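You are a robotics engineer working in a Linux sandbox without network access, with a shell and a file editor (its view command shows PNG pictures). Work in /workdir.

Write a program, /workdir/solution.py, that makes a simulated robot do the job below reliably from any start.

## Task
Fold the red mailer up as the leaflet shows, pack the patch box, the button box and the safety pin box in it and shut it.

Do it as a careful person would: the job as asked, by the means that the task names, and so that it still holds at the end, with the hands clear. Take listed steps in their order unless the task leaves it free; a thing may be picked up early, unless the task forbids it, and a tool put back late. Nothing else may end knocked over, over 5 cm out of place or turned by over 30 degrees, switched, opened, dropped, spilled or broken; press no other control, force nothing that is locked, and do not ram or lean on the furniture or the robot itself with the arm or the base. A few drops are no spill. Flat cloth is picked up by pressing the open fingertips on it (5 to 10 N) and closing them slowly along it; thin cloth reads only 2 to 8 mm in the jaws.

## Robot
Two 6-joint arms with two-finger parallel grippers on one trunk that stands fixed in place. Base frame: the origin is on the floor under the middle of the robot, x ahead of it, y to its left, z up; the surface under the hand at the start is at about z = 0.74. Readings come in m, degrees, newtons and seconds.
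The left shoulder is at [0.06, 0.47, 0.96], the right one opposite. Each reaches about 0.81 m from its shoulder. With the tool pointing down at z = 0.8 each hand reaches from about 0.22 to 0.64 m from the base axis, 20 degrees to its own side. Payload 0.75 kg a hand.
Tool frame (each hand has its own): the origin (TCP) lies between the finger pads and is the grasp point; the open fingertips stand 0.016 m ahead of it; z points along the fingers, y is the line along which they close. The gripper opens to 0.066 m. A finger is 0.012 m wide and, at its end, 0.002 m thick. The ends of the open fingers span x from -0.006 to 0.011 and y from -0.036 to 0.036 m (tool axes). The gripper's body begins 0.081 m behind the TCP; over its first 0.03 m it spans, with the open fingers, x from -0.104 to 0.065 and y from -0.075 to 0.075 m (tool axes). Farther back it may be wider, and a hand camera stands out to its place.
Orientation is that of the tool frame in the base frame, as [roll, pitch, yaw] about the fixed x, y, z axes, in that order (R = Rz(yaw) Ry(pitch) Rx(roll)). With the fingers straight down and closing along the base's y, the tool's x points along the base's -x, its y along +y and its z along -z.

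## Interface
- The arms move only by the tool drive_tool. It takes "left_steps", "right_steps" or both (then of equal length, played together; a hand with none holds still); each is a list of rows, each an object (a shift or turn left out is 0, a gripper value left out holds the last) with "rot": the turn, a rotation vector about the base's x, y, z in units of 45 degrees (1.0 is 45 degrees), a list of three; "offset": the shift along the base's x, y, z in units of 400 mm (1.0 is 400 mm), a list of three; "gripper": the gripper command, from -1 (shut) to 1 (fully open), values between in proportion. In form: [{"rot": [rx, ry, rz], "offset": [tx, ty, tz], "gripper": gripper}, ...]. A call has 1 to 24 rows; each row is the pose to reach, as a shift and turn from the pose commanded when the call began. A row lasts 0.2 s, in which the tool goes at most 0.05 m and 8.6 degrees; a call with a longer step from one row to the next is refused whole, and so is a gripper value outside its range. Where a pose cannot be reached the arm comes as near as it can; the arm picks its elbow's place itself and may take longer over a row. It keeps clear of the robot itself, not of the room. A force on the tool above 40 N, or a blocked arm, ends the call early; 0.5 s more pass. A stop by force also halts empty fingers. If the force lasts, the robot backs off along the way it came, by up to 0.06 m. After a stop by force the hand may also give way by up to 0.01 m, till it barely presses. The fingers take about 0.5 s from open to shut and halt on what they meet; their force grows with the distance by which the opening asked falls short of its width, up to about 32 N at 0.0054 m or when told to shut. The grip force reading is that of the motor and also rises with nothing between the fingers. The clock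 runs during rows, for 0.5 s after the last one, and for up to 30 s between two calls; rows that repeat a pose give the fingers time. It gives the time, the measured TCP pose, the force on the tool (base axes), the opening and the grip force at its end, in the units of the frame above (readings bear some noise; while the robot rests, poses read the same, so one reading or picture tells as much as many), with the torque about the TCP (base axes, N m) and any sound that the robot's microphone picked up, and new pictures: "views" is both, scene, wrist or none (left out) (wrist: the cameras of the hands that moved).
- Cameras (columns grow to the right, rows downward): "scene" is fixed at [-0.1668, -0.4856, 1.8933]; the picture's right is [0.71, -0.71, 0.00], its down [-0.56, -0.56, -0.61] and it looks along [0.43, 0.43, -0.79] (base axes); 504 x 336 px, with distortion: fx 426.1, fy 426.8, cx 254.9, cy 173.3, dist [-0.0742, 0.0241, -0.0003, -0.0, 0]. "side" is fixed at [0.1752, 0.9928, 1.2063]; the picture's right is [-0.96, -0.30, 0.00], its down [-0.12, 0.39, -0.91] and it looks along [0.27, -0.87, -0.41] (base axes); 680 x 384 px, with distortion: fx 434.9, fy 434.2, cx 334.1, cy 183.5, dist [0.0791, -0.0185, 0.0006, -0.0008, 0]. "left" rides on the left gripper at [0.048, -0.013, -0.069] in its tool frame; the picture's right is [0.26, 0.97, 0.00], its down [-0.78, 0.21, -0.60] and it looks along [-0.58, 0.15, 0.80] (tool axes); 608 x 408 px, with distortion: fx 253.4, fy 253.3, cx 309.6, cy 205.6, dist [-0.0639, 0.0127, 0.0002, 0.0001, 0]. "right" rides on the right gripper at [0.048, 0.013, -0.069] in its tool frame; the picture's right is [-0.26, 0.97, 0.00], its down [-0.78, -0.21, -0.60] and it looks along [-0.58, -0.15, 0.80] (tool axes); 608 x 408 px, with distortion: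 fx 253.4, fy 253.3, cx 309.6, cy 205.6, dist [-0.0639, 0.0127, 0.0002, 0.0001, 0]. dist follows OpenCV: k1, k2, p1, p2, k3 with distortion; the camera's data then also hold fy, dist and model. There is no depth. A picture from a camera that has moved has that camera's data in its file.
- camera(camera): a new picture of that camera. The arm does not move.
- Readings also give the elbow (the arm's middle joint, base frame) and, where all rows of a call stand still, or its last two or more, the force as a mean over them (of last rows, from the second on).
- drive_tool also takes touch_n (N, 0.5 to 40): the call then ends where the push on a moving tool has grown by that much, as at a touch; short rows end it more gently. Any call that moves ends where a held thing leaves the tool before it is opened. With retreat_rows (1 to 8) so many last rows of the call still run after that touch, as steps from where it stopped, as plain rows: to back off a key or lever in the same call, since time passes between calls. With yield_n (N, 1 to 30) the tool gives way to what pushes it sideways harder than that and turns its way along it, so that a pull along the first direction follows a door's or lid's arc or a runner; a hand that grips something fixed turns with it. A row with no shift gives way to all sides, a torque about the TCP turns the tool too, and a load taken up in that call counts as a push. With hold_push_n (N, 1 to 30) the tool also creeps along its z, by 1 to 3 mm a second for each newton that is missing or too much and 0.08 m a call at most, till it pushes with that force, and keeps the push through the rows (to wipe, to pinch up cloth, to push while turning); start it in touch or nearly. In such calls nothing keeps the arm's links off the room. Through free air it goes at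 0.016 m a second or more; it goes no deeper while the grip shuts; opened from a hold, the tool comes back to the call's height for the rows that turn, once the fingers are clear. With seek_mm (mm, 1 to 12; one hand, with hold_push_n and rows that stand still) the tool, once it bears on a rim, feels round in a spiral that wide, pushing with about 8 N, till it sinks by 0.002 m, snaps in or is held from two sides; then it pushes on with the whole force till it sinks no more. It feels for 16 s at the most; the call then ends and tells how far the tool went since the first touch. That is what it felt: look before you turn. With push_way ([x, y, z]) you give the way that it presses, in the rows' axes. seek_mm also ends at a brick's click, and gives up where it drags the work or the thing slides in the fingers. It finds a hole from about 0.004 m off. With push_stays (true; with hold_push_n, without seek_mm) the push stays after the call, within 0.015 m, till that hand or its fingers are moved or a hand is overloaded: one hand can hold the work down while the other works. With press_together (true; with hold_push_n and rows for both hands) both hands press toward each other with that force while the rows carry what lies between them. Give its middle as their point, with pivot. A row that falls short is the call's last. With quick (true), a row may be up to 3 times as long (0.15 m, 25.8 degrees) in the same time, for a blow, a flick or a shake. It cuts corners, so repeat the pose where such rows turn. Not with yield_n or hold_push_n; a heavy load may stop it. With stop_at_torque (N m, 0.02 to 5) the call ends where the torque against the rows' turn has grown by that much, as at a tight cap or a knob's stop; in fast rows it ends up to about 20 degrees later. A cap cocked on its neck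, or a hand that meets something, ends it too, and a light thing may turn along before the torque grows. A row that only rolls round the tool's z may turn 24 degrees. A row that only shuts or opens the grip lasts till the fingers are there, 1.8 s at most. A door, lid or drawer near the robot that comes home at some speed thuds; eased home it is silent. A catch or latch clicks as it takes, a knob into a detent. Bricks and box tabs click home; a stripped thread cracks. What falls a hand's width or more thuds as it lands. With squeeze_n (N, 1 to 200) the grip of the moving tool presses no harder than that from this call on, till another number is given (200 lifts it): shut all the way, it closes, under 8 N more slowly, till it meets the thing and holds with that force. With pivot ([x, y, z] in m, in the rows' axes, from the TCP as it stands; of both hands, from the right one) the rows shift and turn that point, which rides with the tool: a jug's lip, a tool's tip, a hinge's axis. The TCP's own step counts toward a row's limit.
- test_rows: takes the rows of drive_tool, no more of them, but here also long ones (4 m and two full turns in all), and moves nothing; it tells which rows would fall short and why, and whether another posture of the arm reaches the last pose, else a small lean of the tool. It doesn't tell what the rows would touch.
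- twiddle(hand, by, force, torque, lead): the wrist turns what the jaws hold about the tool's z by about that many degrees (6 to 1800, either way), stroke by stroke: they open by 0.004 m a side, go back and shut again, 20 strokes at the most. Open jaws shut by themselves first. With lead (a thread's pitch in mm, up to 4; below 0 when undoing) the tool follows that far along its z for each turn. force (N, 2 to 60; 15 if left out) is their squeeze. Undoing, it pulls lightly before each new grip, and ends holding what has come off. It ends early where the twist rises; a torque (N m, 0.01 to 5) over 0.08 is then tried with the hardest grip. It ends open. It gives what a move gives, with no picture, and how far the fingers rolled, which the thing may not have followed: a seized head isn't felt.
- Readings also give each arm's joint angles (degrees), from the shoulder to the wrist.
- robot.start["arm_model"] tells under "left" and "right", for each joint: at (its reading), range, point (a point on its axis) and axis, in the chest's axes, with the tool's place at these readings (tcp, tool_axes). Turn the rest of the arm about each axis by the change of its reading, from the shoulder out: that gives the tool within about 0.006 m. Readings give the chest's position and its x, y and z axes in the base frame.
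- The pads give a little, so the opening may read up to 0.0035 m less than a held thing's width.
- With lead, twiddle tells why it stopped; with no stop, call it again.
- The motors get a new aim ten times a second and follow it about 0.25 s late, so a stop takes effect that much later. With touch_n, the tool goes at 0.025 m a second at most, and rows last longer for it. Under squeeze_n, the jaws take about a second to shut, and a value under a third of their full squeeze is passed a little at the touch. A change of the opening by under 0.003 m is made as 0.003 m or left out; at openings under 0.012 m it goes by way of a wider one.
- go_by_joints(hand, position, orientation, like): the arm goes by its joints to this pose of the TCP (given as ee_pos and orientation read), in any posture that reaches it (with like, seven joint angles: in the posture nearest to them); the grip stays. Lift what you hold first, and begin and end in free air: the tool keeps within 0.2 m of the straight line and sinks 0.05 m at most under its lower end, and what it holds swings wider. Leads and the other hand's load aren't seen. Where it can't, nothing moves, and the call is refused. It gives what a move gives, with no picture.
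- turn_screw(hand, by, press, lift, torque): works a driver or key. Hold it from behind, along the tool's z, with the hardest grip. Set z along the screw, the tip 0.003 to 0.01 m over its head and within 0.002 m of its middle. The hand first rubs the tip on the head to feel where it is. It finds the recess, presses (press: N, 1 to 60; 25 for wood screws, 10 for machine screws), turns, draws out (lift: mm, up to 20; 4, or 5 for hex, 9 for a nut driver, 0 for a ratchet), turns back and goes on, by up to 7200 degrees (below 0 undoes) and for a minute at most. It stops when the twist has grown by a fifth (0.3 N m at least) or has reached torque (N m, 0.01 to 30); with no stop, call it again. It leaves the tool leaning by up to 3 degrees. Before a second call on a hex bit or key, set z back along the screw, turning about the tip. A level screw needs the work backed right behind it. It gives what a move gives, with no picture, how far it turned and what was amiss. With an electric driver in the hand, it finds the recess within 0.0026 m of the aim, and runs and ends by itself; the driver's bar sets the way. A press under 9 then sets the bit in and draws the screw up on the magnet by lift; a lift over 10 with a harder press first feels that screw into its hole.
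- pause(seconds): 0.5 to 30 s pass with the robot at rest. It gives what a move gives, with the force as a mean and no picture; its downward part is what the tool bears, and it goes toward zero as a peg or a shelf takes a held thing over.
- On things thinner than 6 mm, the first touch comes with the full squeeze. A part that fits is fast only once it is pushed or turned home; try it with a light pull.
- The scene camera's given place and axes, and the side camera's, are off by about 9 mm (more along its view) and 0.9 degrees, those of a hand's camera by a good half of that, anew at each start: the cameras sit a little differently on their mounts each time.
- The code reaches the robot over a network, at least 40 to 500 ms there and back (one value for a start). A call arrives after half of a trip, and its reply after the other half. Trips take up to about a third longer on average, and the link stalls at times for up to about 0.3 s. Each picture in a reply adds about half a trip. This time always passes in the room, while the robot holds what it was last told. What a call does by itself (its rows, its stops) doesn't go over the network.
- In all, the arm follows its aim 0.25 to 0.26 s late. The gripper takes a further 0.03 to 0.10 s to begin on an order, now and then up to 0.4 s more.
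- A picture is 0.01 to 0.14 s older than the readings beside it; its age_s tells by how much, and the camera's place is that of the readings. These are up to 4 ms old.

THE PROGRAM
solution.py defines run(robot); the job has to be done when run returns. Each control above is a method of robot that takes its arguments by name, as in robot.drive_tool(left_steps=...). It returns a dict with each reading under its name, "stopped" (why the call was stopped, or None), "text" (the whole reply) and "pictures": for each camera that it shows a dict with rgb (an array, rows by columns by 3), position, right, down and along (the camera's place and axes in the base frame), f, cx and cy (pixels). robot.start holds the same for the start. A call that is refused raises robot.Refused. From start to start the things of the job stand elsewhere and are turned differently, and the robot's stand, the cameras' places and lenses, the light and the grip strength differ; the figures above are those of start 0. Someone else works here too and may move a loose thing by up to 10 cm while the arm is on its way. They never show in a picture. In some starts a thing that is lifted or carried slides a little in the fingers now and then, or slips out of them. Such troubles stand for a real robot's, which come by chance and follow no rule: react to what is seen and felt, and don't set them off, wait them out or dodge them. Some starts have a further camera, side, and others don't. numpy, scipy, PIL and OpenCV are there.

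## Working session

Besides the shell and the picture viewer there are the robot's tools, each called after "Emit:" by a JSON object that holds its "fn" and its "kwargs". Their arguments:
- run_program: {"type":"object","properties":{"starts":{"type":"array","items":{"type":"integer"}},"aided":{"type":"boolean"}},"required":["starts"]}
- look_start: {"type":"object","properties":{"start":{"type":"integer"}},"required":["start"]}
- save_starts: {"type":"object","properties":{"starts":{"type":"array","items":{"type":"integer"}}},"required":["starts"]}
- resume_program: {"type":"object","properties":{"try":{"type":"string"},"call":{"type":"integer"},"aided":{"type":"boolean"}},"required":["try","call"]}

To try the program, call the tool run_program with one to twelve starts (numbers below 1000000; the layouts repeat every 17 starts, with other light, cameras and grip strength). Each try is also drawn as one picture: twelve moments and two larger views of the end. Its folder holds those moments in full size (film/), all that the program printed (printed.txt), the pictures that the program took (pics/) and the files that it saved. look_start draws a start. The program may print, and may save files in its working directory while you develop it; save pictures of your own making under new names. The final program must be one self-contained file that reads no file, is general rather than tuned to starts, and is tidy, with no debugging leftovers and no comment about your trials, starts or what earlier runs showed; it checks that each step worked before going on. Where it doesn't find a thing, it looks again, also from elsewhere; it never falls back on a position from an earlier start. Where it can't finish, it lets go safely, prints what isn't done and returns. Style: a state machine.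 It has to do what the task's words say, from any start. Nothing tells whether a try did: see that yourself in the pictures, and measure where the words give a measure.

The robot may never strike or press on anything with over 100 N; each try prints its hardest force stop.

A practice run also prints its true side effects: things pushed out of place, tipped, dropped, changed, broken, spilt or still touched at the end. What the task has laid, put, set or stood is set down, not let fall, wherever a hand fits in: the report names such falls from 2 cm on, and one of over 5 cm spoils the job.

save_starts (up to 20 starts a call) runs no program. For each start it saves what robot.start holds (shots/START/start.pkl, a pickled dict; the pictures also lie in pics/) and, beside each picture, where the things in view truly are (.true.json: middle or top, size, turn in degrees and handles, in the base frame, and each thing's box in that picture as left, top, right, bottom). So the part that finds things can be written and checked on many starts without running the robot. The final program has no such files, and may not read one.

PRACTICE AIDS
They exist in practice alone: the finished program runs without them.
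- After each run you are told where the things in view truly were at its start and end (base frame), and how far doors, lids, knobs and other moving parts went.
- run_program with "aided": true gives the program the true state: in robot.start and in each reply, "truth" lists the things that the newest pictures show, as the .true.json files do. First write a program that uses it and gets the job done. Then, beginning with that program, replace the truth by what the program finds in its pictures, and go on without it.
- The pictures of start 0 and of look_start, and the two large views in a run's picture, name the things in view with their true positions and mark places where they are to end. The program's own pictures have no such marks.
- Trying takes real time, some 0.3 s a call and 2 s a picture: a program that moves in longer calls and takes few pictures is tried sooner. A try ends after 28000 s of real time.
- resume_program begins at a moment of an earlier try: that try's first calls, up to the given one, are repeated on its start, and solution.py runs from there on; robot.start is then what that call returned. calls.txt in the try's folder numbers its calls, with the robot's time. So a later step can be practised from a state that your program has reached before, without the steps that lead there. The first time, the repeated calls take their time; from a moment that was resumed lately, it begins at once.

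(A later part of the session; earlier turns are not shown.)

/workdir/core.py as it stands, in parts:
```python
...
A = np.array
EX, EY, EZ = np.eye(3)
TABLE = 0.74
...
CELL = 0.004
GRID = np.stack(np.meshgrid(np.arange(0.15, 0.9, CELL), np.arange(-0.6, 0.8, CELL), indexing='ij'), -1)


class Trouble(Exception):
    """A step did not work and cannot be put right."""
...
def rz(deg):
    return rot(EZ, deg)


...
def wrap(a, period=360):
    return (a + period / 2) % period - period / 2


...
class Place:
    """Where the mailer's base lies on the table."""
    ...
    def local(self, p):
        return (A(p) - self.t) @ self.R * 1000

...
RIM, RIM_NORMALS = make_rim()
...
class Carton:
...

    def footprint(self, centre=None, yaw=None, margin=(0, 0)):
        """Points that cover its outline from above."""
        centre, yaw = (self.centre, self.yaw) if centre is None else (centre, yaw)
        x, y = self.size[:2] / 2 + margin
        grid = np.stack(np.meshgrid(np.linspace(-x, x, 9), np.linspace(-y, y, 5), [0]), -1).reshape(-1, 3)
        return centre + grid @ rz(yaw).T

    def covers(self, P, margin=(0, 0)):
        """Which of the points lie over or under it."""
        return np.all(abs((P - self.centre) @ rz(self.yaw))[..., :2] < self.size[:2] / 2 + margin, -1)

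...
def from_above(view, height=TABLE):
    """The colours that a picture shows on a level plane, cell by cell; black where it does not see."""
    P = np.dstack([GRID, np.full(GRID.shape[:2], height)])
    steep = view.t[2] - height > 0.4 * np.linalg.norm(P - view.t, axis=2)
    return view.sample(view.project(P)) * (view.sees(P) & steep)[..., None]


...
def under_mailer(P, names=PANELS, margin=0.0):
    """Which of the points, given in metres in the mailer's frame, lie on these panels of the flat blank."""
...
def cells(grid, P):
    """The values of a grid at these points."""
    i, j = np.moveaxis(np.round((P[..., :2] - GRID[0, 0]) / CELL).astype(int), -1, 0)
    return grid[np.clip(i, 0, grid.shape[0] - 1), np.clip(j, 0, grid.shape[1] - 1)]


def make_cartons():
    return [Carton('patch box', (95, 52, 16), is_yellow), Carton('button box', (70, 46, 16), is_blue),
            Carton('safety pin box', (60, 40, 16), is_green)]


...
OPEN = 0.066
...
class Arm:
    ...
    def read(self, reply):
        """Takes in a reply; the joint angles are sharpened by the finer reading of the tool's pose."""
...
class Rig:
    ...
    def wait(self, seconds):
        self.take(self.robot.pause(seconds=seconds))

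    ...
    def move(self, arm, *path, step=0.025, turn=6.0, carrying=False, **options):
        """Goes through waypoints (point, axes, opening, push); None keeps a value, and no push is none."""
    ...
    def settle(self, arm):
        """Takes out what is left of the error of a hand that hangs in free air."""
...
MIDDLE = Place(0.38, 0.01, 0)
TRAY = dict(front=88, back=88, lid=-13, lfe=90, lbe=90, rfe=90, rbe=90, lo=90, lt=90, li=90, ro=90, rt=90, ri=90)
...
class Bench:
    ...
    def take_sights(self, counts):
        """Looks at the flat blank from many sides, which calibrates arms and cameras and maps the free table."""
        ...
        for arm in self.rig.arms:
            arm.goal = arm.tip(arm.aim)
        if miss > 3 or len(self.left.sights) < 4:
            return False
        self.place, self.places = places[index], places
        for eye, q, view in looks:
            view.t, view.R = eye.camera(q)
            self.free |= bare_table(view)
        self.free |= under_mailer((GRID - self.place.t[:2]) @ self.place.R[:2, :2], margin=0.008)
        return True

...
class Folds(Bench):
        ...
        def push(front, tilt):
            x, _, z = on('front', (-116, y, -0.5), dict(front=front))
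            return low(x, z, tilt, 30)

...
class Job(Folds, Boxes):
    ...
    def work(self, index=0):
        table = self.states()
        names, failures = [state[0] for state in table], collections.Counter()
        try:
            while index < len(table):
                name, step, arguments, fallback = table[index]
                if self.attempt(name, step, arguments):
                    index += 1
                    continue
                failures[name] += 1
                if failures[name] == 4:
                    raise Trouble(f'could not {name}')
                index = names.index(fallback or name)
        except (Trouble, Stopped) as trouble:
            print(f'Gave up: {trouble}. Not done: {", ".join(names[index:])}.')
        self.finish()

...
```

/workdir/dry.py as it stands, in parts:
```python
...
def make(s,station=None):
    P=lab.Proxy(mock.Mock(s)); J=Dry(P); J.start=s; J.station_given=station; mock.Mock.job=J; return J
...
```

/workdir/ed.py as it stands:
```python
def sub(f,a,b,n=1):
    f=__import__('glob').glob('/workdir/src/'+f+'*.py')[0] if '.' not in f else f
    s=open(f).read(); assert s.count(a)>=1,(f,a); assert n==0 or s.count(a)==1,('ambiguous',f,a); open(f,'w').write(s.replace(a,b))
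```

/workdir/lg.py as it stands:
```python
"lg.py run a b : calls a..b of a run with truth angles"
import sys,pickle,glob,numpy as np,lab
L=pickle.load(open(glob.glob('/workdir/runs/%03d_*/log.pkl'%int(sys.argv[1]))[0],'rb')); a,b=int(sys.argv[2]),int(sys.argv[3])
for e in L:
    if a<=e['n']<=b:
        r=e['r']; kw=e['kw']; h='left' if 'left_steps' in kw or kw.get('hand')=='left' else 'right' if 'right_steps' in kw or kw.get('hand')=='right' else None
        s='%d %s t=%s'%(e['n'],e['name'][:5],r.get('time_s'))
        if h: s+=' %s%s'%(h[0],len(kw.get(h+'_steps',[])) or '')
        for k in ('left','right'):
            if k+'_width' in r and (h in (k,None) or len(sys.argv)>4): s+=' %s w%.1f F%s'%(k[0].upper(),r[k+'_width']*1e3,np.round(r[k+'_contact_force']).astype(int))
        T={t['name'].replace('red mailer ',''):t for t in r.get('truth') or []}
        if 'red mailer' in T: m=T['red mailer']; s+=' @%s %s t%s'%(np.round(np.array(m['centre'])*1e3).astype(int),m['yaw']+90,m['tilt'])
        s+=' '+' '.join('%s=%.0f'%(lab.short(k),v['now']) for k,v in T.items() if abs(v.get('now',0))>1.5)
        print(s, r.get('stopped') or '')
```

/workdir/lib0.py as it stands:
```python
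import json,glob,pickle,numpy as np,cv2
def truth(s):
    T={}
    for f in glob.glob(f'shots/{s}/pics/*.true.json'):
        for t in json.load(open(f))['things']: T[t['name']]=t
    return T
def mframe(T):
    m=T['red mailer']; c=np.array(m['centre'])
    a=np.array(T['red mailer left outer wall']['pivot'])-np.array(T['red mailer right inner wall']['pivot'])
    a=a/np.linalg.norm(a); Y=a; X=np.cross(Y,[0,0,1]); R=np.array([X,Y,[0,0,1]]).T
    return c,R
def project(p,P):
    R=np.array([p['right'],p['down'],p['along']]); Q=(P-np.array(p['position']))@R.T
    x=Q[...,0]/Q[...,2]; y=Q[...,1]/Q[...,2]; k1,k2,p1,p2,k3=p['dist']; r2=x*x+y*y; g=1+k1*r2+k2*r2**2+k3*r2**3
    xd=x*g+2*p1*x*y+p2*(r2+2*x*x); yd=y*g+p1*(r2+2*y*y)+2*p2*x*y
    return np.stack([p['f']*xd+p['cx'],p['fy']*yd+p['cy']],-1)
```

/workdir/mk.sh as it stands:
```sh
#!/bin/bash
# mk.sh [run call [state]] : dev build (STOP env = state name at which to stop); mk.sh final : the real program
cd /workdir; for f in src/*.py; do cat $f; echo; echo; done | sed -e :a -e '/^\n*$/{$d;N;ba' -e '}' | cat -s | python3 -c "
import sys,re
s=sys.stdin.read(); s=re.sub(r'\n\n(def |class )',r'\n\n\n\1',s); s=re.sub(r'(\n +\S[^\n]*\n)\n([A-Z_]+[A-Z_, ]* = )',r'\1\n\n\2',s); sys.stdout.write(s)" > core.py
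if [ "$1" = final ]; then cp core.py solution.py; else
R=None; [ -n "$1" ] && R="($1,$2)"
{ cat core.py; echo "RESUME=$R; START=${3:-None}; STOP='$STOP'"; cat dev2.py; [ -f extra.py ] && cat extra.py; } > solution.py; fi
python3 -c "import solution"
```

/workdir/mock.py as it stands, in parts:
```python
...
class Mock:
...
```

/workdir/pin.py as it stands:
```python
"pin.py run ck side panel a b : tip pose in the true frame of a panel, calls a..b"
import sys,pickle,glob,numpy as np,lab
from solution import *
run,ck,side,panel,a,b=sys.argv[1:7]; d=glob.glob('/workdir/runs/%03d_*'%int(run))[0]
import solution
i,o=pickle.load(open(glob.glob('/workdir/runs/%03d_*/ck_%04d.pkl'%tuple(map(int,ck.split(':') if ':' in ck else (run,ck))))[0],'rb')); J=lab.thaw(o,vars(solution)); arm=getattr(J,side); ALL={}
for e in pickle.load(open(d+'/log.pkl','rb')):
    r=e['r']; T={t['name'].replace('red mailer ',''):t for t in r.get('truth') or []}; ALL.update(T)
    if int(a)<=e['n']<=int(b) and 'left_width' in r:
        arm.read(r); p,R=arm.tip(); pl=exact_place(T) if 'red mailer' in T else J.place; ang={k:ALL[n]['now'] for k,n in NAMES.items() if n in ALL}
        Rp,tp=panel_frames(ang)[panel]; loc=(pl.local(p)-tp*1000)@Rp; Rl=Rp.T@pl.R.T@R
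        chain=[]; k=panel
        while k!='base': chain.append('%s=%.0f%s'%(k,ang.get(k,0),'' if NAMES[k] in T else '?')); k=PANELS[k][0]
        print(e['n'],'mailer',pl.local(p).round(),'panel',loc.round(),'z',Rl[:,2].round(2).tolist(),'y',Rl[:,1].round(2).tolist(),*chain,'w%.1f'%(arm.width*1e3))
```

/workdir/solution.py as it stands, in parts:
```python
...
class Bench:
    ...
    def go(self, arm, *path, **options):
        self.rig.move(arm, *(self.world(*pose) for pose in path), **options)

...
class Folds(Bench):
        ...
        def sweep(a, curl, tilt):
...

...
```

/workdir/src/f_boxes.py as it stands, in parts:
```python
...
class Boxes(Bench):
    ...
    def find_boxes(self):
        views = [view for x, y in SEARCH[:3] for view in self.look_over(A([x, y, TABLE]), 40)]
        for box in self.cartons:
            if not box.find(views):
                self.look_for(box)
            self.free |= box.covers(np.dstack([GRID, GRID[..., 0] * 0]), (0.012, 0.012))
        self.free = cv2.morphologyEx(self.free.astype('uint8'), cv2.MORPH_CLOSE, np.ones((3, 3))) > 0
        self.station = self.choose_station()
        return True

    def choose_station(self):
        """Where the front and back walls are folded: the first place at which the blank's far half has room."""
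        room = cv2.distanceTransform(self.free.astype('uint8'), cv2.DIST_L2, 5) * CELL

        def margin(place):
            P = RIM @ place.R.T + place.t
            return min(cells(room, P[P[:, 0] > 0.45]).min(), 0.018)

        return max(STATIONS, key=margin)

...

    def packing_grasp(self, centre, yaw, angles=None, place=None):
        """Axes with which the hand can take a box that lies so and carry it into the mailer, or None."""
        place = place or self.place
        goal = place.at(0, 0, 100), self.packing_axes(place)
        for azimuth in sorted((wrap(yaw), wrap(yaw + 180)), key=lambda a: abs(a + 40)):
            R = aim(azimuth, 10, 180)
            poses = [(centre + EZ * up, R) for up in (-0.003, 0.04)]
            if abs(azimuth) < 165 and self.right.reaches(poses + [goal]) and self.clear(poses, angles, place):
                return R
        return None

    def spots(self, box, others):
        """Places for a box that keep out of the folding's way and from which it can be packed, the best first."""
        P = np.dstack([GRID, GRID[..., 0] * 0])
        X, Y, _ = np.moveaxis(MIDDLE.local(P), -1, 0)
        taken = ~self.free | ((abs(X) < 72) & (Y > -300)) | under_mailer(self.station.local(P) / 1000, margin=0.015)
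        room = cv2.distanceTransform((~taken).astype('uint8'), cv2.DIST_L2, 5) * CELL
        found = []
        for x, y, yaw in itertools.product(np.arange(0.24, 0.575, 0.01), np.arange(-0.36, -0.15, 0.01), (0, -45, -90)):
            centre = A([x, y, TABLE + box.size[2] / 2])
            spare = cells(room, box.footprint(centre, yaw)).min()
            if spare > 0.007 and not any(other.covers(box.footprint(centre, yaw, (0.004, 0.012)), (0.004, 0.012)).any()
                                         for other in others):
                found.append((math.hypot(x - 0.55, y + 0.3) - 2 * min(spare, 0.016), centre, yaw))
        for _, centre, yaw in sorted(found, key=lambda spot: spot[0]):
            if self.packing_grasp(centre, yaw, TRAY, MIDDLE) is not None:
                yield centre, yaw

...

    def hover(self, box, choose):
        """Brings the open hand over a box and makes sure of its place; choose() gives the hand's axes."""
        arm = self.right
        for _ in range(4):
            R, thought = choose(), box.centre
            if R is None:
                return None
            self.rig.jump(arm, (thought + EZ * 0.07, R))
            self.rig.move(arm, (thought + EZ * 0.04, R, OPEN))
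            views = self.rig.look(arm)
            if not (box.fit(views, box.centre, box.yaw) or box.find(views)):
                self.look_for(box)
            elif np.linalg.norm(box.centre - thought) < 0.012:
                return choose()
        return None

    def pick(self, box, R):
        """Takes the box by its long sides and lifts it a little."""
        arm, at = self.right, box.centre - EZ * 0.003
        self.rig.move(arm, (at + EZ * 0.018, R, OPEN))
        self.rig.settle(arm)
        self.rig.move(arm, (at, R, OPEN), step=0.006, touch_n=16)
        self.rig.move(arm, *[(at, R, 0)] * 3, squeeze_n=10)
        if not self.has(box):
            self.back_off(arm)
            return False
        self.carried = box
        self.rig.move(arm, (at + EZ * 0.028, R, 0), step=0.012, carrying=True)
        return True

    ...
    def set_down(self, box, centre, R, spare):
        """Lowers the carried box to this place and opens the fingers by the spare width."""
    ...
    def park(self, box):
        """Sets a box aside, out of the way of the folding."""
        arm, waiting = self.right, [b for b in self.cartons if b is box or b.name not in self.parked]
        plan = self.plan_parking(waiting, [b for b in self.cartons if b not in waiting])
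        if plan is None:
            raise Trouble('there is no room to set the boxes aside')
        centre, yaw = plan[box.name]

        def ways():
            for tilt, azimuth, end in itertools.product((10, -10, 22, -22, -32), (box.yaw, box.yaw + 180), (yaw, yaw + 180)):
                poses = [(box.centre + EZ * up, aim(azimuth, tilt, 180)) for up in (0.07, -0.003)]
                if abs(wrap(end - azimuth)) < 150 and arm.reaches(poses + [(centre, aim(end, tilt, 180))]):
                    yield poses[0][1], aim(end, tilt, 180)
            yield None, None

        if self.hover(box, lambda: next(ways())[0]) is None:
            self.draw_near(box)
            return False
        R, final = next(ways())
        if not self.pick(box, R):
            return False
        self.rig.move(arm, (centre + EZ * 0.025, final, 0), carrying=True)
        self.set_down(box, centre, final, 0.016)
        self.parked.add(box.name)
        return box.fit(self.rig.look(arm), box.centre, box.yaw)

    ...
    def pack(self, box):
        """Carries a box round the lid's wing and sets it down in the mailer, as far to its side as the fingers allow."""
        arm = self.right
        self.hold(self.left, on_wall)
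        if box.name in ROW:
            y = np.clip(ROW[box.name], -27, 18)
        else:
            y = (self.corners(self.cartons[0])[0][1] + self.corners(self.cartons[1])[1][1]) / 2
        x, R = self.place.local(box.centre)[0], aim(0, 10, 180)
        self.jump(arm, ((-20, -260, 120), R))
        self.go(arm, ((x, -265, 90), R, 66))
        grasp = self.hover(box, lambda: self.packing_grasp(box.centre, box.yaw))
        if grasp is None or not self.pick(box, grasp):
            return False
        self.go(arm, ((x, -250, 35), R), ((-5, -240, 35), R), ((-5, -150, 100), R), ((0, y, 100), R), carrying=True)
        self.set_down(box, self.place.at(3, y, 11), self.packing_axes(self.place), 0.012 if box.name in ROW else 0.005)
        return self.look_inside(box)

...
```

```bash
cd /workdir && cat runs/046*/out.txt | cut -c1-200;  python3 lg.py 46 366 386 x | cut -c1-220 | grep -v camer; python3 pin.py 46 357 left base 367 370
```

```text
[357] t=675 #19 roll the right wall
   [362] survey (0.374 0.009 -0) err 1.9 -0.5 -0.2 h622/891 v1.0 front=78/78 back=81/81 lid=-14
   [373] width 8.1
   [380] survey (0.374 0.010 -0) err 2.6 1.0 0.0 h316/569 v1.0 front=78/91 back=86/85 lid=-14/-15 ro=91/79 rt=80/42 ri=100/76
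Gave up: dev stop. Not done: lock the right wall, lift the left edge, raise the left wall, roll the left wall, lock the left wall, pack the patch box, stow the patch box, pack the button box, stow the
real time 70 s
366 drive t=689.1 l3 L w61.8 F[ 3 -1 -2] R w29.9 F[ 1  1 -2] @[374   9 741] 0.0 t0 lfe=88 lbe=89 ri=12 back=81 front=78 lid=-14 
367 drive t=690.5 l3 L w61.8 F[ 0  0 -3] R w29.9 F[ 1  0 -1] @[374   9 741] 0.0 t0 lfe=88 lbe=89 ri=12 back=81 front=78 lid=-14 
368 drive t=694.9 l18 L w31.2 F[ 1 -2 18] R w29.9 F[ 1  0 -2] @[374   9 742] 0.0 t0 lbe=89 lfe=86 ri=12 front=92 back=85 lid=-15 
369 go_by t=697.0 r L w31.0 F[ 1 -3 20] R w29.9 F[2 0 2] @[374   9 742] 0.0 t0 lbe=89 lfe=86 ri=12 front=92 back=85 lid=-15 
370 drive t=698.9 r5 L w30.8 F[ 1 -1 20] R w66.0 F[-3 -2  2] @[374   9 742] 0.0 t0 lbe=89 lfe=86 ri=12 front=92 back=85 lid=-15 
371 drive t=703.3 r18 L w30.8 F[ 1  0 21] R w65.8 F[-1 -4  2] @[374   9 742] 0.0 t0 rt=8 ri=23 lbe=88 lfe=86 rfe=90 ro=90 rbe=91 
372 drive t=707.6 r17 L w32.3 F[ 1 -2 21] R w33.2 F[-3 -3  2] @[374  10 741] 0.0 t0 rfe=90 ri=94 ro=90 rt=64 lbe=88 lfe=87 rbe=91 front=91 
373 drive t=709.4 r5 L w32.1 F[ 0  0 21] R w8.1 F[ 4 10  0] @[374  10 742] 0.0 t0 rfe=90 ro=90 ri=115 rt=65 lbe=89 lfe=87 rbe=90 front=91 
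374 drive t=711.1 r5 L w32.1 F[ 1 -1 21] R w8.8 F[3 8 0] @[374  10 742] 0.0 t0 rfe=90 ro=90 ri=115 rt=65 lbe=89 lfe=87 rbe=90 front=91 
375 drive t=712.9 r5 L w32.1 F[ 0  0 22] R w9.2 F[-1  3  6] @[374  10 741] 0.0 t0 rfe=90 ro=90 ri=115 rt=65 lbe=88 lfe=87 rbe=90 front=91 
376 drive t=714.6 r4 L w32.1 F[ 1  1 21] R w24.4 F[0 0 2] @[374  10 741] 0.0 t0 rfe=90 ro=90 ri=113 rt=62 lbe=88 lfe=87 rbe=90 front=91 
377 drive t=717.0 r8 L w31.5 F[ 1 -1 19] R w40.5 F[-1 -1 -2] @[374  10 742] 0.0 t0 lbe=88 lfe=87 rt=42 ri=76 rfe=89 ro=79 rbe=89 
378 pause t=718.3 L w31.5 F[ 1  0 20] R w40.5 F[-1  0 -2] @[374  10 742] 0.0 t0 lbe=88 lfe=87 rt=42 ri=76 rfe=89 ro=79 rbe=89 
381 drive t=721.8 l9 L w62.7 F[ 2 -2 -2] R w40.5 F[ 1  0 -3] @[374  10 741] 0.0 t0 ri=67 rt=36 rfe=89 lfe=87 lbe=89 ro=51 rbe=89 
382 go_by t=723.8 l L w62.7 F[ 1  0 -2] R w40.5 F[ 1  1 -2] @[374  10 741] 0.0 t0 ri=67 rt=36 rfe=89 ro=51 rbe=89 front=81 back=71 lid=-14 
383 go_by t=726.0 l L w62.7 F[ 2  0 -2] R w40.5 F[ 1  1 -2] @[374  10 741] 0.0 t0 ri=67 rt=36 rfe=89 ro=51 rbe=89 front=81 lid=-14 back=71 lfe=87 
384 go_by t=727.9 r L w62.7 F[ 0  0 -1] R w40.5 F[3 1 1] @[374  10 741] 0.0 t0 rt=36 ri=67 lfe=87 ro=51 lbe=89 rfe=89 
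367 mailer [ 1. 88. 86.] panel [ 1. 88. 86.] z [-0.05, -0.88, -0.47] y [1.0, -0.05, -0.0] w61.8
368 mailer [ 3. 89. 68.] panel [ 3. 89. 68.] z [-0.05, -0.88, -0.47] y [1.0, -0.08, 0.05] w31.2
369 mailer [ 3. 89. 68.] panel [ 3. 89. 68.] z [-0.05, -0.88, -0.47] y [1.0, -0.08, 0.05] w31.0
370 mailer [ 3. 89. 68.] panel [ 3. 89. 68.] z [-0.05, -0.88, -0.47] y [1.0, -0.08, 0.05] w30.8
```

```bash
cd /workdir && python3 - <<'E'
from ed import sub
sub('e_',"""        self.go(arm, *(sweep(*stage) for stage in (*stages, (90, 120, 14), (90, 145, 9), (90, 160, 3))), step=0.008)
""","""        for stage in (*stages, (90, 120, 14), (90, 145, 9), (90, 160, 3)):
            self.go(arm, sweep(*stage), step=0.008)
""")
E
STOP='lock the right wall' ./mk.sh 45 357; sed -i 's/failures\[name\] == 4/failures[name] == 1/' solution.py; grep -E "roll " runs/038*/out.txt runs/040*/out.txt | cut -c1-200
```

```text
runs/038_start0/out.txt:[289]    roll 50 12 [-24.7 192.8  79.9] [-1.8  1.3  1.7] w=65.8 at [-0. -0.  1.] yaw +0 tilt 0 front=87 back=83 lfe=90 lbe=88 lo=50 rfe=-11 rbe=-12 li=14
runs/038_start0/out.txt:[290]    roll 70 25 [-25.3 142.8 102.4] [-0.2  1.5 -2.6] w=65.8 at [-0. -0.  1.] yaw +0 tilt 0 front=87 back=83 lfe=90 lbe=88 lo=74 lt=1.8 rfe=-11 rbe=-12 li=17
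runs/038_start0/out.txt:[291]    roll 86 50 [-24.6  91.4  96. ] [-1.8  3.5  1.4] w=65.6 at [-0. -0.  1.] yaw +0 tilt 0 front=87 lfe=90 lbe=90 lo=90 lt=12 rfe=-11 rbe=-12 li=31
runs/038_start0/out.txt:[292]    roll 90 70 [-23.6  76.7  85.3] [-1.9  3.8  2.2] w=65.6 at [-0. -0.  1.] yaw +0 tilt 0 front=87 back=83 lfe=90 lbe=90 lo=90 lt=29 rfe=-11 rbe=-12 li=41
runs/038_start0/out.txt:[293]    roll 90 92 [-23.3  72.9  72.4] [-1.   3.5  2.4] w=65.8 at [-0. -0.  1.] yaw +0 tilt 0 front=87 back=83 lfe=90 lbe=90 lo=90 lt=45 rfe=-11 rbe=-12 li=43
runs/038_start0/out.txt:[294]    roll 90 120 [-23.5  70.9  47.4] [-2.3  3.3  1.3] w=62.7 at [-0. -0.  1.] yaw +0 tilt 0 front=87 back=83 lfe=90 lbe=90 lo=90 lt=71 rfe=-11 rbe=-12 li=43
runs/038_start0/out.txt:[295]    roll 90 145 [-24.4  77.8  28.7] [-2.2  3.1  2.9] w=45.5 at [-0. -0.  1.] yaw +0 tilt 0 front=87 back=84 lfe=90 lbe=90 lo=90 lt=83 rfe=-11 rbe=-12 li=58
runs/038_start0/out.txt:[296]    roll 90 160 [-23.6  84.5  23.8] [-1.2  4.   2.9] w=30.4 at [-0. -0.  1.] yaw +0 tilt 0 front=87 back=84 lfe=90 lbe=90 lo=90 lt=88 rfe=-11 rbe=-12 li=70
runs/040_start0/out.txt:[370]    roll 50 12 [ -24.6 -192.8   80.3] [-2.2 -1.8  2. ] w=65.8 at [0. 0. 1.] yaw -0 tilt 0 front=88 back=88 lfe=90 lo=90 lt=84 rfe=90 ro=49 li=96 ri=15
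runs/040_start0/out.txt:[371]    roll 70 25 [ -25.8 -142.4  102.4] [-0.6 -1.3 -2.6] w=65.8 at [0. 0. 2.] yaw -0 tilt 0 front=88 lfe=90 lo=90 lt=84 rfe=90 rbe=89 ro=72 rt=2.0 li=96 ri=18 rw=1.2
runs/040_start0/out.txt:[372]    roll 86 50 [-23.9 -91.8  95.9] [-2.5 -3.4  1.4] w=65.8 at [0. 0. 2.] yaw -0 tilt 0 front=88 lfe=90 lo=90 lt=84 rfe=90 rbe=90 ro=90 rt=11 li=96 ri=30 rw=1.2
runs/040_start0/out.txt:[373]    roll 90 70 [-23.8 -77.   85.3] [-0.7 -4.2  1.5] w=65.8 at [0. 0. 1.] yaw -0 tilt 0 front=88 lfe=90 lo=90 lt=84 rfe=90 rbe=90 ro=90 rt=27 li=96 ri=41 rw=1.2
runs/040_start0/out.txt:[374]    roll 90 92 [-23.6 -73.6  71.9] [-2.6 -4.1  2.9] w=65.8 at [0. 0. 1.] yaw -0 tilt 0 front=88 lfe=90 lo=90 lt=84 rfe=90 rbe=90 ro=90 rt=42 li=96 ri=46 rw=1.2
runs/040_start0/out.txt:[375]    roll 90 120 [-24.1 -72.6  47. ] [-2.3 -3.2  3.6] w=62.9 at [0. 0. 1.] yaw -0 tilt 0 front=88 back=88 lfe=90 lo=90 lt=84 rfe=90 rbe=90 ro=90 rt=68 li=96 ri=47
runs/040_start0/out.txt:[376]    roll 90 145 [-25.1 -77.9  27.2] [-2.6 -3.1  2.2] w=45.5 at [0. 0. 1.] yaw -0 tilt 0 front=88 back=88 lfe=90 lo=90 lt=84 rfe=89 rbe=89 ro=89 rt=95 li=96 ri=47
runs/040_start0/out.txt:[377]    roll 90 160 [-24.5 -83.   22.3] [-1.9 -2.5  1.9] w=31.9 at [0. 0. 1.] yaw -0 tilt 0 front=88 back=88 lfe=90 lo=90 lt=84 rfe=90 rbe=90 ro=90 rt=99 li=96 ri=58
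```

Emit:
{"fn": "resume_program", "kwargs": {"try": "045_start0", "call": 357, "aided": true}}

```text
start 0: the program ran to its end; ended at 736 s after 33 calls; force stops 0; side effects: none; picture: runs/047_start0/film.png
truly, at the start (base frame, m): red mailer middle [0.361, 0.286, 0.741], turned -74.0 degrees; patch box middle [0.398, -0.048, 0.748], turned -84.0 degrees; red mailer inside top [0.365, 0.287, 0.743], turned -74.0 degrees; button box middle [0.298, -0.054, 0.748], turned -105.0 degrees; safety pin box middle [0.476, -0.035, 0.748], turned -108.0 degrees; red mailer front wall middle [0.27, 0.26, 0.741], turned to 0.0 degrees (shut 90.0, open 0.0); red mailer right front ear middle [0.304, 0.143, 0.741], turned to -0.0 degrees (shut 90.0, open 0.0); red mailer right outer wall middle [0.398, 0.156, 0.741], turned to -0.0 degrees (shut 90.0, open 0.0); red mailer back wall middle [0.453, 0.312, 0.741], turned to -0.0 degrees (shut 90.0, open 0.0); red mailer right inner wall middle [0.42, 0.08, 0.741], turned to 0.0 degrees (shut 90.0, open 0.0); red mailer right wall top middle [0.409, 0.118, 0.741], turned to 0.0 degrees (shut 90.0, open 0.0); red mailer left front ear middle [0.237, 0.377, 0.741], turned to -0.0 degrees (shut 90.0, open 0.0); red mailer right back ear middle [0.485, 0.195, 0.741], turned to 0.0 degrees (shut 90.0, open 0.0); red mailer left outer wall middle [0.324, 0.416, 0.741], turned to -0.0 degrees (shut 90.0, open 0.0); red mailer left back ear middle [0.418, 0.428, 0.741], turned to 0.0 degrees (shut 90.0, open 0.0); red mailer left wall top middle [0.313, 0.454, 0.741], turned to 0.0 degrees (shut 90.0, open 0.0)
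truly, at the end (base frame, m): red mailer middle [0.372, 0.011, 0.741], turned -90.0 degrees; patch box middle [0.547, -0.304, 0.748], turned 0.0 degrees; red mailer inside top [0.376, 0.011, 0.743], turned -90.0 degrees; button box middle [0.548, -0.222, 0.748], turned 0.0 degrees; safety pin box middle [0.456, -0.331, 0.748], turned 1.0 degrees; red mailer left inner wall middle [0.374, 0.225, 0.743], turned to 0.5 degrees (shut 90.0, open 0.0); red mailer right wall top middle [0.372, -0.133, 0.802], turned to 37.9 degrees (shut 90.0, open 0.0); red mailer left wall top middle [0.373, 0.186, 0.742], turned to 0.4 degrees (shut 90.0, open 0.0); red mailer right inner wall middle [0.372, -0.1, 0.82], turned to 66.3 degrees (shut 90.0, open 0.0); red mailer left lid wing middle [0.485, 0.125, 0.859], turned to -1.2 degrees (shut 90.0, open 0.0); red mailer left front ear middle [0.334, 0.107, 0.78], turned to 88.3 degrees (shut 90.0, open 0.0); red mailer left outer wall middle [0.373, 0.146, 0.742], turned to 0.4 degrees (shut 90.0, open 0.0); red mailer right lid wing middle [0.484, -0.104, 0.859], turned to 0.1 degrees (shut 90.0, open 0.0); red mailer right outer wall middle [0.372, -0.11, 0.77], turned to 51.1 degrees (shut 90.0, open 0.0); red mailer left back ear middle [0.418, 0.106, 0.783], turned to 89.0 degrees (shut 90.0, open 0.0); red mailer right front ear middle [0.333, -0.084, 0.78], turned to 89.2 degrees (shut 90.0, open 0.0)
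truly, parts that move: red mailer front wall turns from 90 (shut) to 0 (open) degrees: 0 at the start, 0 to 91.7 on the way, 80.8 at the end; red mailer right front ear turns from 90 (shut) to 0 (open) degrees: -0 at the start, -0 to 90.1 on the way, 89.2 at the end; red mailer right outer wall turns from 90 (shut) to 0 (open) degrees: -0 at the start, -0 to 90.4 on the way, 51.1 at the end; red mailer back wall turns from 90 (shut) to 0 (open) degrees: -0 at the start, -0 to 86.7 on the way, 72 at the end; red mailer right inner wall turns from 90 (shut) to 0 (open) degrees: 0 at the start, 0 to 113.4 on the way, 66.3 at the end; red mailer right wall top turns from 90 (shut) to 0 (open) degrees: 0 at the start, -0.9 to 67.1 on the way, 37.9 at the end; red mailer left front ear turns from 90 (shut) to 0 (open) degrees: -0 at the start, -0 to 89.6 on the way, 88.3 at the end; red mailer right back ear turns from 90 (shut) to 0 (open) degrees: 0 at the start, 0 to 91.1 on the way, 89.7 at the end
```

```bash
cd /workdir && cat runs/047*/out.txt | cut -c1-200;  python3 lg.py 47 370 385 | cut -c1-220 | grep -v camer; python3 pin.py 47 45:357 right base 371 382 | cut -c1-30
```

```text
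[357] t=675 #19 roll the right wall
   [362] survey (0.374 0.009 -0) err 2.0 -0.6 -0.2 h612/890 v1.0 front=78/78 back=81/81 lid=-14
   [379] width 8.1
   [386] survey (0.373 0.011 -1) err 1.6 1.4 0.1 h405/607 v0.9 front=79/91 back=87/87 lid=-14/-15 ro=51/51 rt=44/38 ri=61/66
   FAILED roll the right wall front=91 back=87 lid=-15 lfe=88 lbe=88 rfe=89 rbe=90 ro=51 rt=38 ri=66
Gave up: could not roll the right wall. Not done: roll the right wall, lock the right wall, lift the left edge, raise the left wall, roll the left wall, lock the left wall, pack the patch box, stow th
real time 79 s
370 drive t=699.0 r5 R w66.0 F[-3 -1  2] @[374   9 742] 0.0 t0 lbe=88 lfe=87 ri=12 front=92 back=87 lid=-15 
371 drive t=701.1 r7 R w66.0 F[-2 -2  2] @[374   9 742] 0.0 t0 ri=13 lbe=88 lfe=86 ro=50 front=92 rfe=90 back=87 
372 drive t=703.7 r9 R w65.8 F[ 0 -1 -2] @[374   9 742] 0.0 t0 ri=16 lbe=88 lfe=86 rt=2 ro=73 rfe=90 rbe=91 
373 drive t=706.2 r9 R w65.8 F[-2 -5  1] @[374   9 742] 0.0 t0 ri=29 rt=12 lbe=88 lfe=86 rfe=90 ro=90 rbe=91 
374 drive t=708.0 r5 R w65.8 F[-3 -5  2] @[374   9 742] 0.0 t0 rt=32 ri=36 lbe=88 lfe=86 rfe=90 ro=90 rbe=91 
375 drive t=709.5 r4 R w65.8 F[-2 -4  2] @[374   9 741] 0.0 t0 rt=51 ri=37 lbe=88 lfe=86 rfe=90 ro=90 rbe=91 front=92 
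376 drive t=711.5 r6 R w62.9 F[-2 -4  2] @[374   9 741] 0.0 t0 ri=50 rt=65 rfe=90 ro=90 lbe=88 lfe=86 rbe=91 front=91 
377 drive t=713.8 r5 R w45.5 F[-2 -2  3] @[374   9 741] 0.0 t0 rfe=90 ri=77 ro=90 rt=67 lbe=87 lfe=86 rbe=91 front=91 
378 drive t=715.3 r4 R w31.7 F[-2 -2  2] @[374   9 741] 0.0 t0 rfe=90 ri=92 ro=90 rt=67 lbe=88 lfe=86 rbe=91 front=91 
379 drive t=717.1 r5 R w8.1 F[ 3 10 -5] @[373  11 742] -1.0 t0 rfe=90 ro=90 ri=113 rt=67 lbe=89 lfe=90 rbe=90 front=91 
380 drive t=718.9 r5 R w9.0 F[ 2  8 -4] @[373  11 743] -1.0 t1 rfe=90 ro=90 ri=113 rt=67 lbe=89 lfe=90 rbe=90 front=91 
381 drive t=720.6 r5 R w9.0 F[-4  1 10] @[373  11 741] -1.0 t0 rfe=90 ro=90 ri=113 rt=66 lbe=88 lfe=88 rbe=90 front=91 
382 drive t=722.3 r4 R w24.2 F[-1  0  2] @[373  11 741] -1.0 t0 rfe=90 ro=90 ri=112 rt=64 lbe=88 lfe=88 rbe=90 front=91 
383 drive t=724.7 r8 R w40.0 F[ 0 -1 -2] @[373  11 742] -1.0 t0 lbe=88 lfe=88 ri=66 rt=38 rfe=89 ro=51 rbe=90 
384 pause t=725.9 L w31.0 F[ 1  0 19] R w40.0 F[ 0 -1 -2] @[373  11 742] -1.0 t0 lbe=88 lfe=88 ri=66 rt=38 rfe=89 ro=51 rbe=90 
371 mailer [ -24. -193.   80.]
372 mailer [ -24. -144.  102.]
373 mailer [-22. -92.  96.] pa
374 mailer [-22. -78.  85.] pa
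375 mailer [-22. -75.  72.] pa
376 mailer [-22. -73.  48.] pa
377 mailer [-23. -79.  28.] pa
378 mailer [-23. -85.  23.] pa
379 mailer [-23. -94.  23.] pa
380 mailer [-23. -94.  23.] pa
381 mailer [-23. -94.  21.] pa
382 mailer [-22. -98.  14.] pa
```

```bash
cd /workdir
python3 - <<'E'
from ed import sub
sub('e_',"""        for stage in (*stages, (90, 120, 14), (90, 145, 9), (90, 160, 3)):
            self.go(arm, sweep(*stage), step=0.008)
""","""        self.go(arm, *(sweep(*stage) for stage in (*stages, (90, 120, 14), (90, 145, 9), (90, 160, 3))), step=0.008)
""")
sub('e_',"140, 150, 157) if a","140, 150, 157, 163) if a")
sub('e_',"self.rig.wait(9)","self.rig.wait(18)")
sub('e_',"""push(160, 32), step=0.008)
        self.rig.wait(8)""","""push(160, 32), step=0.008)
        self.rig.wait(16)""")
E
cat > t5.py <<'E'
import dry,mock,sys,time
from core import *
mock.Mock.quiet=True
class Q(dry.Dry):
    loud=False
    def bring_to_station(self): raise Trouble('')
    def finish(self): pass
dry.Dry=Q; ims=[]
for s in map(int,sys.argv[1:]) if sys.argv[1:] else range(17):
    print(s); J=dry.make(s); t=time.time(); J.work(); im=np.dstack([J.free*120]*3).astype('uint8'); print('   %.1f s'%(time.time()-t))
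    def put(P,c):
        i,j=np.round((P[:,:2]-GRID[0,0])/CELL).astype(int).T; im[np.clip(i,0,im.shape[0]-1),np.clip(j,0,im.shape[1]-1)]=c
    put(RIM@J.station.R.T+J.station.t,(0,0,255)); put(RIM@MIDDLE.R.T+MIDDLE.t,(255,100,0))
    for b in J.cartons: put(b.footprint(),(0,255,255))
    ims.append(im[::-1,::-1])
ims+=[ims[0]*0]*(-len(ims)%4); cv2.imwrite('v/a.png',np.vstack([np.hstack(ims[i:i+4]) for i in range(0,len(ims),4)]))
E
python3 - <<'E'
import lib0,numpy as np
for s in range(17):
    T=lib0.truth(s); m=T['red mailer']; print(s,m['centre'][:2],m['yaw']+90,[(k[:9],v.get('centre',v.get('top'))[:2],v.get('yaw')) for k,v in T.items() if 'mailer' not in k and 'box' not in k])
E
```

```text
0 [0.361, 0.286] 16.0 []
1 [0.37, 0.355] 11.0 []
2 [0.365, 0.25] -10.0 []
3 [0.415, 0.36] 7.0 []
4 [0.417, 0.328] 2.0 []
5 [0.37, 0.303] 1.0 []
6 [0.418, 0.246] 4.0 []
7 [0.415, 0.293] 5.0 []
8 [0.378, 0.315] 7.0 []
9 [0.377, 0.286] 6.0 []
10 [0.422, 0.262] 5.0 []
11 [0.377, 0.277] 5.0 []
12 [0.419, 0.298] 4.0 []
13 [0.425, 0.293] 13.0 []
14 [0.422, 0.334] 4.0 []
15 [0.379, 0.264] -10.0 []
16 [0.41, 0.291] -6.0 []
```

```bash
cd /workdir && python3 - <<'E'
from ed import sub
f='/workdir/src/f_boxes.py'; s=open(f).read()
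a=s.index('    def spots(self'); b=s.index('    def hover(self')
s=s[:a]+'''    def spots(self, box):
        """The box in all places that keep out of the folding's way and from which it can be packed, the best first."""
        X, Y, _ = np.moveaxis(MIDDLE.local(CELLS), -1, 0)
        taken = ~self.free | ((abs(X) < 72) & (Y > -300)) | under_mailer(self.station.local(CELLS) / 1000, margin=0.015)
        room, found = clearance(~taken), []
        for x, y, yaw in itertools.product(np.arange(0.24, 0.61, 0.01), np.arange(-0.37, -0.15, 0.008), (0, -90)):
            spot = copy.copy(box)
            spot.centre, spot.yaw = A([x, y, TABLE + box.size[2] / 2]), yaw
            spare = cells(room, spot.footprint()).min()
            if spare > 0.007 and self.packing_grasp(spot, TRAY, MIDDLE) is not None:
                found.append((math.hypot(x - 0.5, y + 0.27) - 3 * min(spare, 0.02), spot))
        return [spot for _, spot in sorted(found, key=lambda pair: pair[0])]

    def plan_parking(self, waiting):
        """The place for the first of these boxes that leaves room for the rest, or None."""
        def apart(spots, other):
            return [(spot, P) for spot, P in spots if not other.covers(P, GAP).any()]

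        def first(choices):
            return next((spot for spot, _ in choices[0]
                         if len(choices) == 1 or first([apart(spots, spot) for spots in choices[1:]])), None)

        choices = [[(spot, spot.footprint(GAP)) for spot in self.spots(box)] for box in waiting]
        for i, other in itertools.product(range(len(waiting)), self.cartons):
            if other not in waiting[:i + 1]:
                choices[i] = apart(choices[i], other)
        return first(choices)

'''+s[b:]
open(f,'w').write(s)
sub('f_',"ROW = {","GAP = (0.004, 0.0095)\nROW = {")
sub('f_',"def packing_grasp(self, centre, yaw, angles=None, place=None):","def packing_grasp(self, box, angles=None, place=None):")
sub('f_',"a box that lies so and carry","a box and carry")
sub('f_',"sorted((wrap(yaw), wrap(yaw + 180))","sorted((wrap(box.yaw), wrap(box.yaw + 180))")
sub('f_',"poses = [(centre + EZ * up, R) for up in (-0.003, 0.04)]","poses = [(box.centre + EZ * up, R) for up in (-0.003, 0.04)]")
sub('f_',"self.packing_grasp(box.centre, box.yaw)","self.packing_grasp(box)")
sub('f_',"""        plan = self.plan_parking(waiting, [b for b in self.cartons if b not in waiting])
        if plan is None:
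            raise Trouble('there is no room to set the boxes aside')
        centre, yaw = plan[box.name]
""","""        spot = self.plan_parking(waiting)
        if spot is None:
            raise Trouble('there is no room to set the boxes aside')
        centre, yaw = spot.centre, spot.yaw
""")
sub('f_',"arm, waiting = self.right, [b for b in self.cartons if b is box or b.name not in self.parked]","arm, waiting = self.right, [box] + [b for b in self.cartons if b is not box and b.name not in self.parked]")
sub('f_',"box.covers(np.dstack([GRID, GRID[..., 0] * 0]), (0.012, 0.012))","box.covers(CELLS, (0.012, 0.012))")
sub('f_',"        room = cv2.distanceTransform(self.free.astype('uint8'), cv2.DIST_L2, 5) * CELL\n","        room = clearance(self.free)\n")
sub('f_',"""        self.rig.move(arm, (at + EZ * 0.018, R, OPEN))
        self.rig.settle(arm)
        self.rig.move(arm, (at, R, OPEN), step=0.006, touch_n=16)""","""        self.rig.move(arm, (at + EZ * 0.018, R, box.size[1] + 0.014))
        self.rig.settle(arm)
        self.rig.move(arm, (at, R, None), step=0.006, touch_n=16)""")
sub('f_',"self.set_down(box, centre, final, 0.016)","self.set_down(box, centre, final, 0.012)")
sub('a_',"indexing='ij'), -1)\n","indexing='ij'), -1)\nCELLS = np.dstack([GRID, np.full(GRID.shape[:2], TABLE)])\n")
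sub('b2',"    P = np.dstack([GRID, np.full(GRID.shape[:2], height)])\n","    P = CELLS + EZ * (height - TABLE)\n")
sub('b2',"""    def footprint(self, centre=None, yaw=None, margin=(0, 0)):
        \"\"\"Points that cover its outline from above.\"\"\"
        centre, yaw = (self.centre, self.yaw) if centre is None else (centre, yaw)
""","""    def footprint(self, margin=(0, 0)):
        \"\"\"Points that cover its outline from above.\"\"\"
""")
sub('b2',"return centre + grid @ rz(yaw).T","return self.centre + grid @ rz(self.yaw).T")
sub('b2',"def make_cartons","""def clearance(free):
    \"\"\"How far each cell of a grid lies from the nearest one that is not free.\"\"\"
    return cv2.distanceTransform(free.astype('uint8'), cv2.DIST_L2, 5) * CELL


def make_cartons""")
sub('d_',"self.free |= under_mailer((GRID - self.place.t[:2]) @ self.place.R[:2, :2], margin=0.008)","self.free |= under_mailer(self.place.local(CELLS) / 1000, margin=0.008)")
E
./mk.sh && timeout 550 python3 t5.py 3 4 14 0 2>&1 | cut -c1-150
```

```text
3
   station 0.42 0.18 37
    set the button box aside [ 510. -274.  748.] 0 True
    set the patch box aside [ 530. -202.  748.] 0 True
    set the safety pin box aside [ 590. -274.  748.] 0 True
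Gave up: . Not done: slide the blank, measure the blank, lift the wing, fold the back wall, lift the front edge, fold the front wall, shift the tray, 
   11.3 s
4
   station 0.44 0.165 29
    set the button box aside [ 500. -266.  748.] -90 True
    set the patch box aside [ 590. -250.  748.] 0 True
    set the safety pin box aside [483.3 -33.1 748. ] 83 False
    set the safety pin box aside [ 540. -178.  748.] 0 True
Gave up: . Not done: slide the blank, measure the blank, lift the wing, fold the back wall, lift the front edge, fold the front wall, shift the tray, 
   12.6 s
14
   station 0.42 0.18 37
    set the button box aside [ 500. -266.  748.] -90 True
    set the patch box aside [ 590. -274.  748.] 0 True
    set the safety pin box aside [ 540. -194.  748.] 0 True
Gave up: . Not done: slide the blank, measure the blank, lift the wing, fold the back wall, lift the front edge, fold the front wall, shift the tray, 
   11.1 s
0
   sights [7, 6]
   station 0.44 0.165 29
    set the button box aside [ 500. -274.  748.] -90 True
    set the patch box aside [ 540. -194.  748.] 0 True
    set the safety pin box aside [ 430. -330.  748.] 0 True
Gave up: . Not done: slide the blank, measure the blank, lift the wing, fold the back wall, lift the front edge, fold the front wall, shift the tray, 
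   15.0 s
```

```bash
cd /workdir && sed -i 's/    J.work(); print(.sim time/XX/' dry.py && cat > dry1.py <<'E'
"dry1.py start x y yaw : mock from the drag to the shift"
import sys,dry,mock
from core import *
a=sys.argv; J=dry.make(int(a[1]),Place(*map(float,a[2:5]))); J.take_sights((0,0)); J.station=J.station_given; att=J.attempt
def attempt(name,*a):
    if 'ear' in name: sys.exit()
    return att(name,*a)
J.attempt=attempt; J.work(5)
E
(timeout 500 python3 dry1.py 3 .42 .18 37 > v/d1.txt 2>&1 &) ; timeout 500 python3 dry1.py 3 .41 .19 41 > v/d2.txt 2>&1; timeout 200 python3 dry1.py 0 .44 .165 29 > v/d0.txt 2>&1; for i in 0 1 2; do echo == $i; cut -c1-140 v/d$i.txt; done
```

```text
== 0
slide the blank
measure the blank
lift the wing
      ~ drive R.cam-table=-2
fold the back wall
      ~ jump L.q6=2
      ~ drive L.d405-stand=12
      ~ drive L.q7=163
      ~ jump L.q6=2 L.q7=163
lift the front edge
      ~ drive L.motor:tuck=7
fold the front wall
shift the tray
      ~ drive L.d405:lid=5 L.d405:tuck=5
== 1
slide the blank
measure the blank
lift the wing
      ~ drive R.cam-table=-5
fold the back wall
      ~ jump L.q6=1
      ~ drive L.rail-stand=0 L.motor-stand=2 L.d405-stand=0
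Stopped while trying to fold the back wall: the left hand cannot reach [0.2 0.2 0.9]
      ~ drive L.rail-stand=8
fold the back wall
Gave up: the left hand cannot reach [0.2 0.2 0.9]. Not done: fold the back wall, lift the front edge, fold the front wall, shift the tray, f
      ~ drive R.cam-table=12
      ~ jump L.q6=1
== 2
slide the blank
measure the blank
lift the wing
      ~ drive R.cam-table=-7 R.q2=67
fold the back wall
      ~ jump L.q6=2
      ~ drive L.f--stand=0 L.rail-stand=0 L.motor-stand=0 L.d405-stand=0
      ~ drive L.rail-stand=8
Stopped while trying to fold the back wall: the left hand cannot reach [0.2 0.2 0.9]
      ~ drive L.rail-stand=8 L.cam-stand=0
      ~ drive L.cam-stand=1
fold the back wall
Gave up: the left hand cannot reach [0.2 0.2 0.9]. Not done: fold the back wall, lift the front edge, fold the front wall, shift the tray, f
      ~ drive R.cam-table=11 R.q2=67
      ~ jump L.rail-stand=1 L.cam-stand=0 L.q6=3
```

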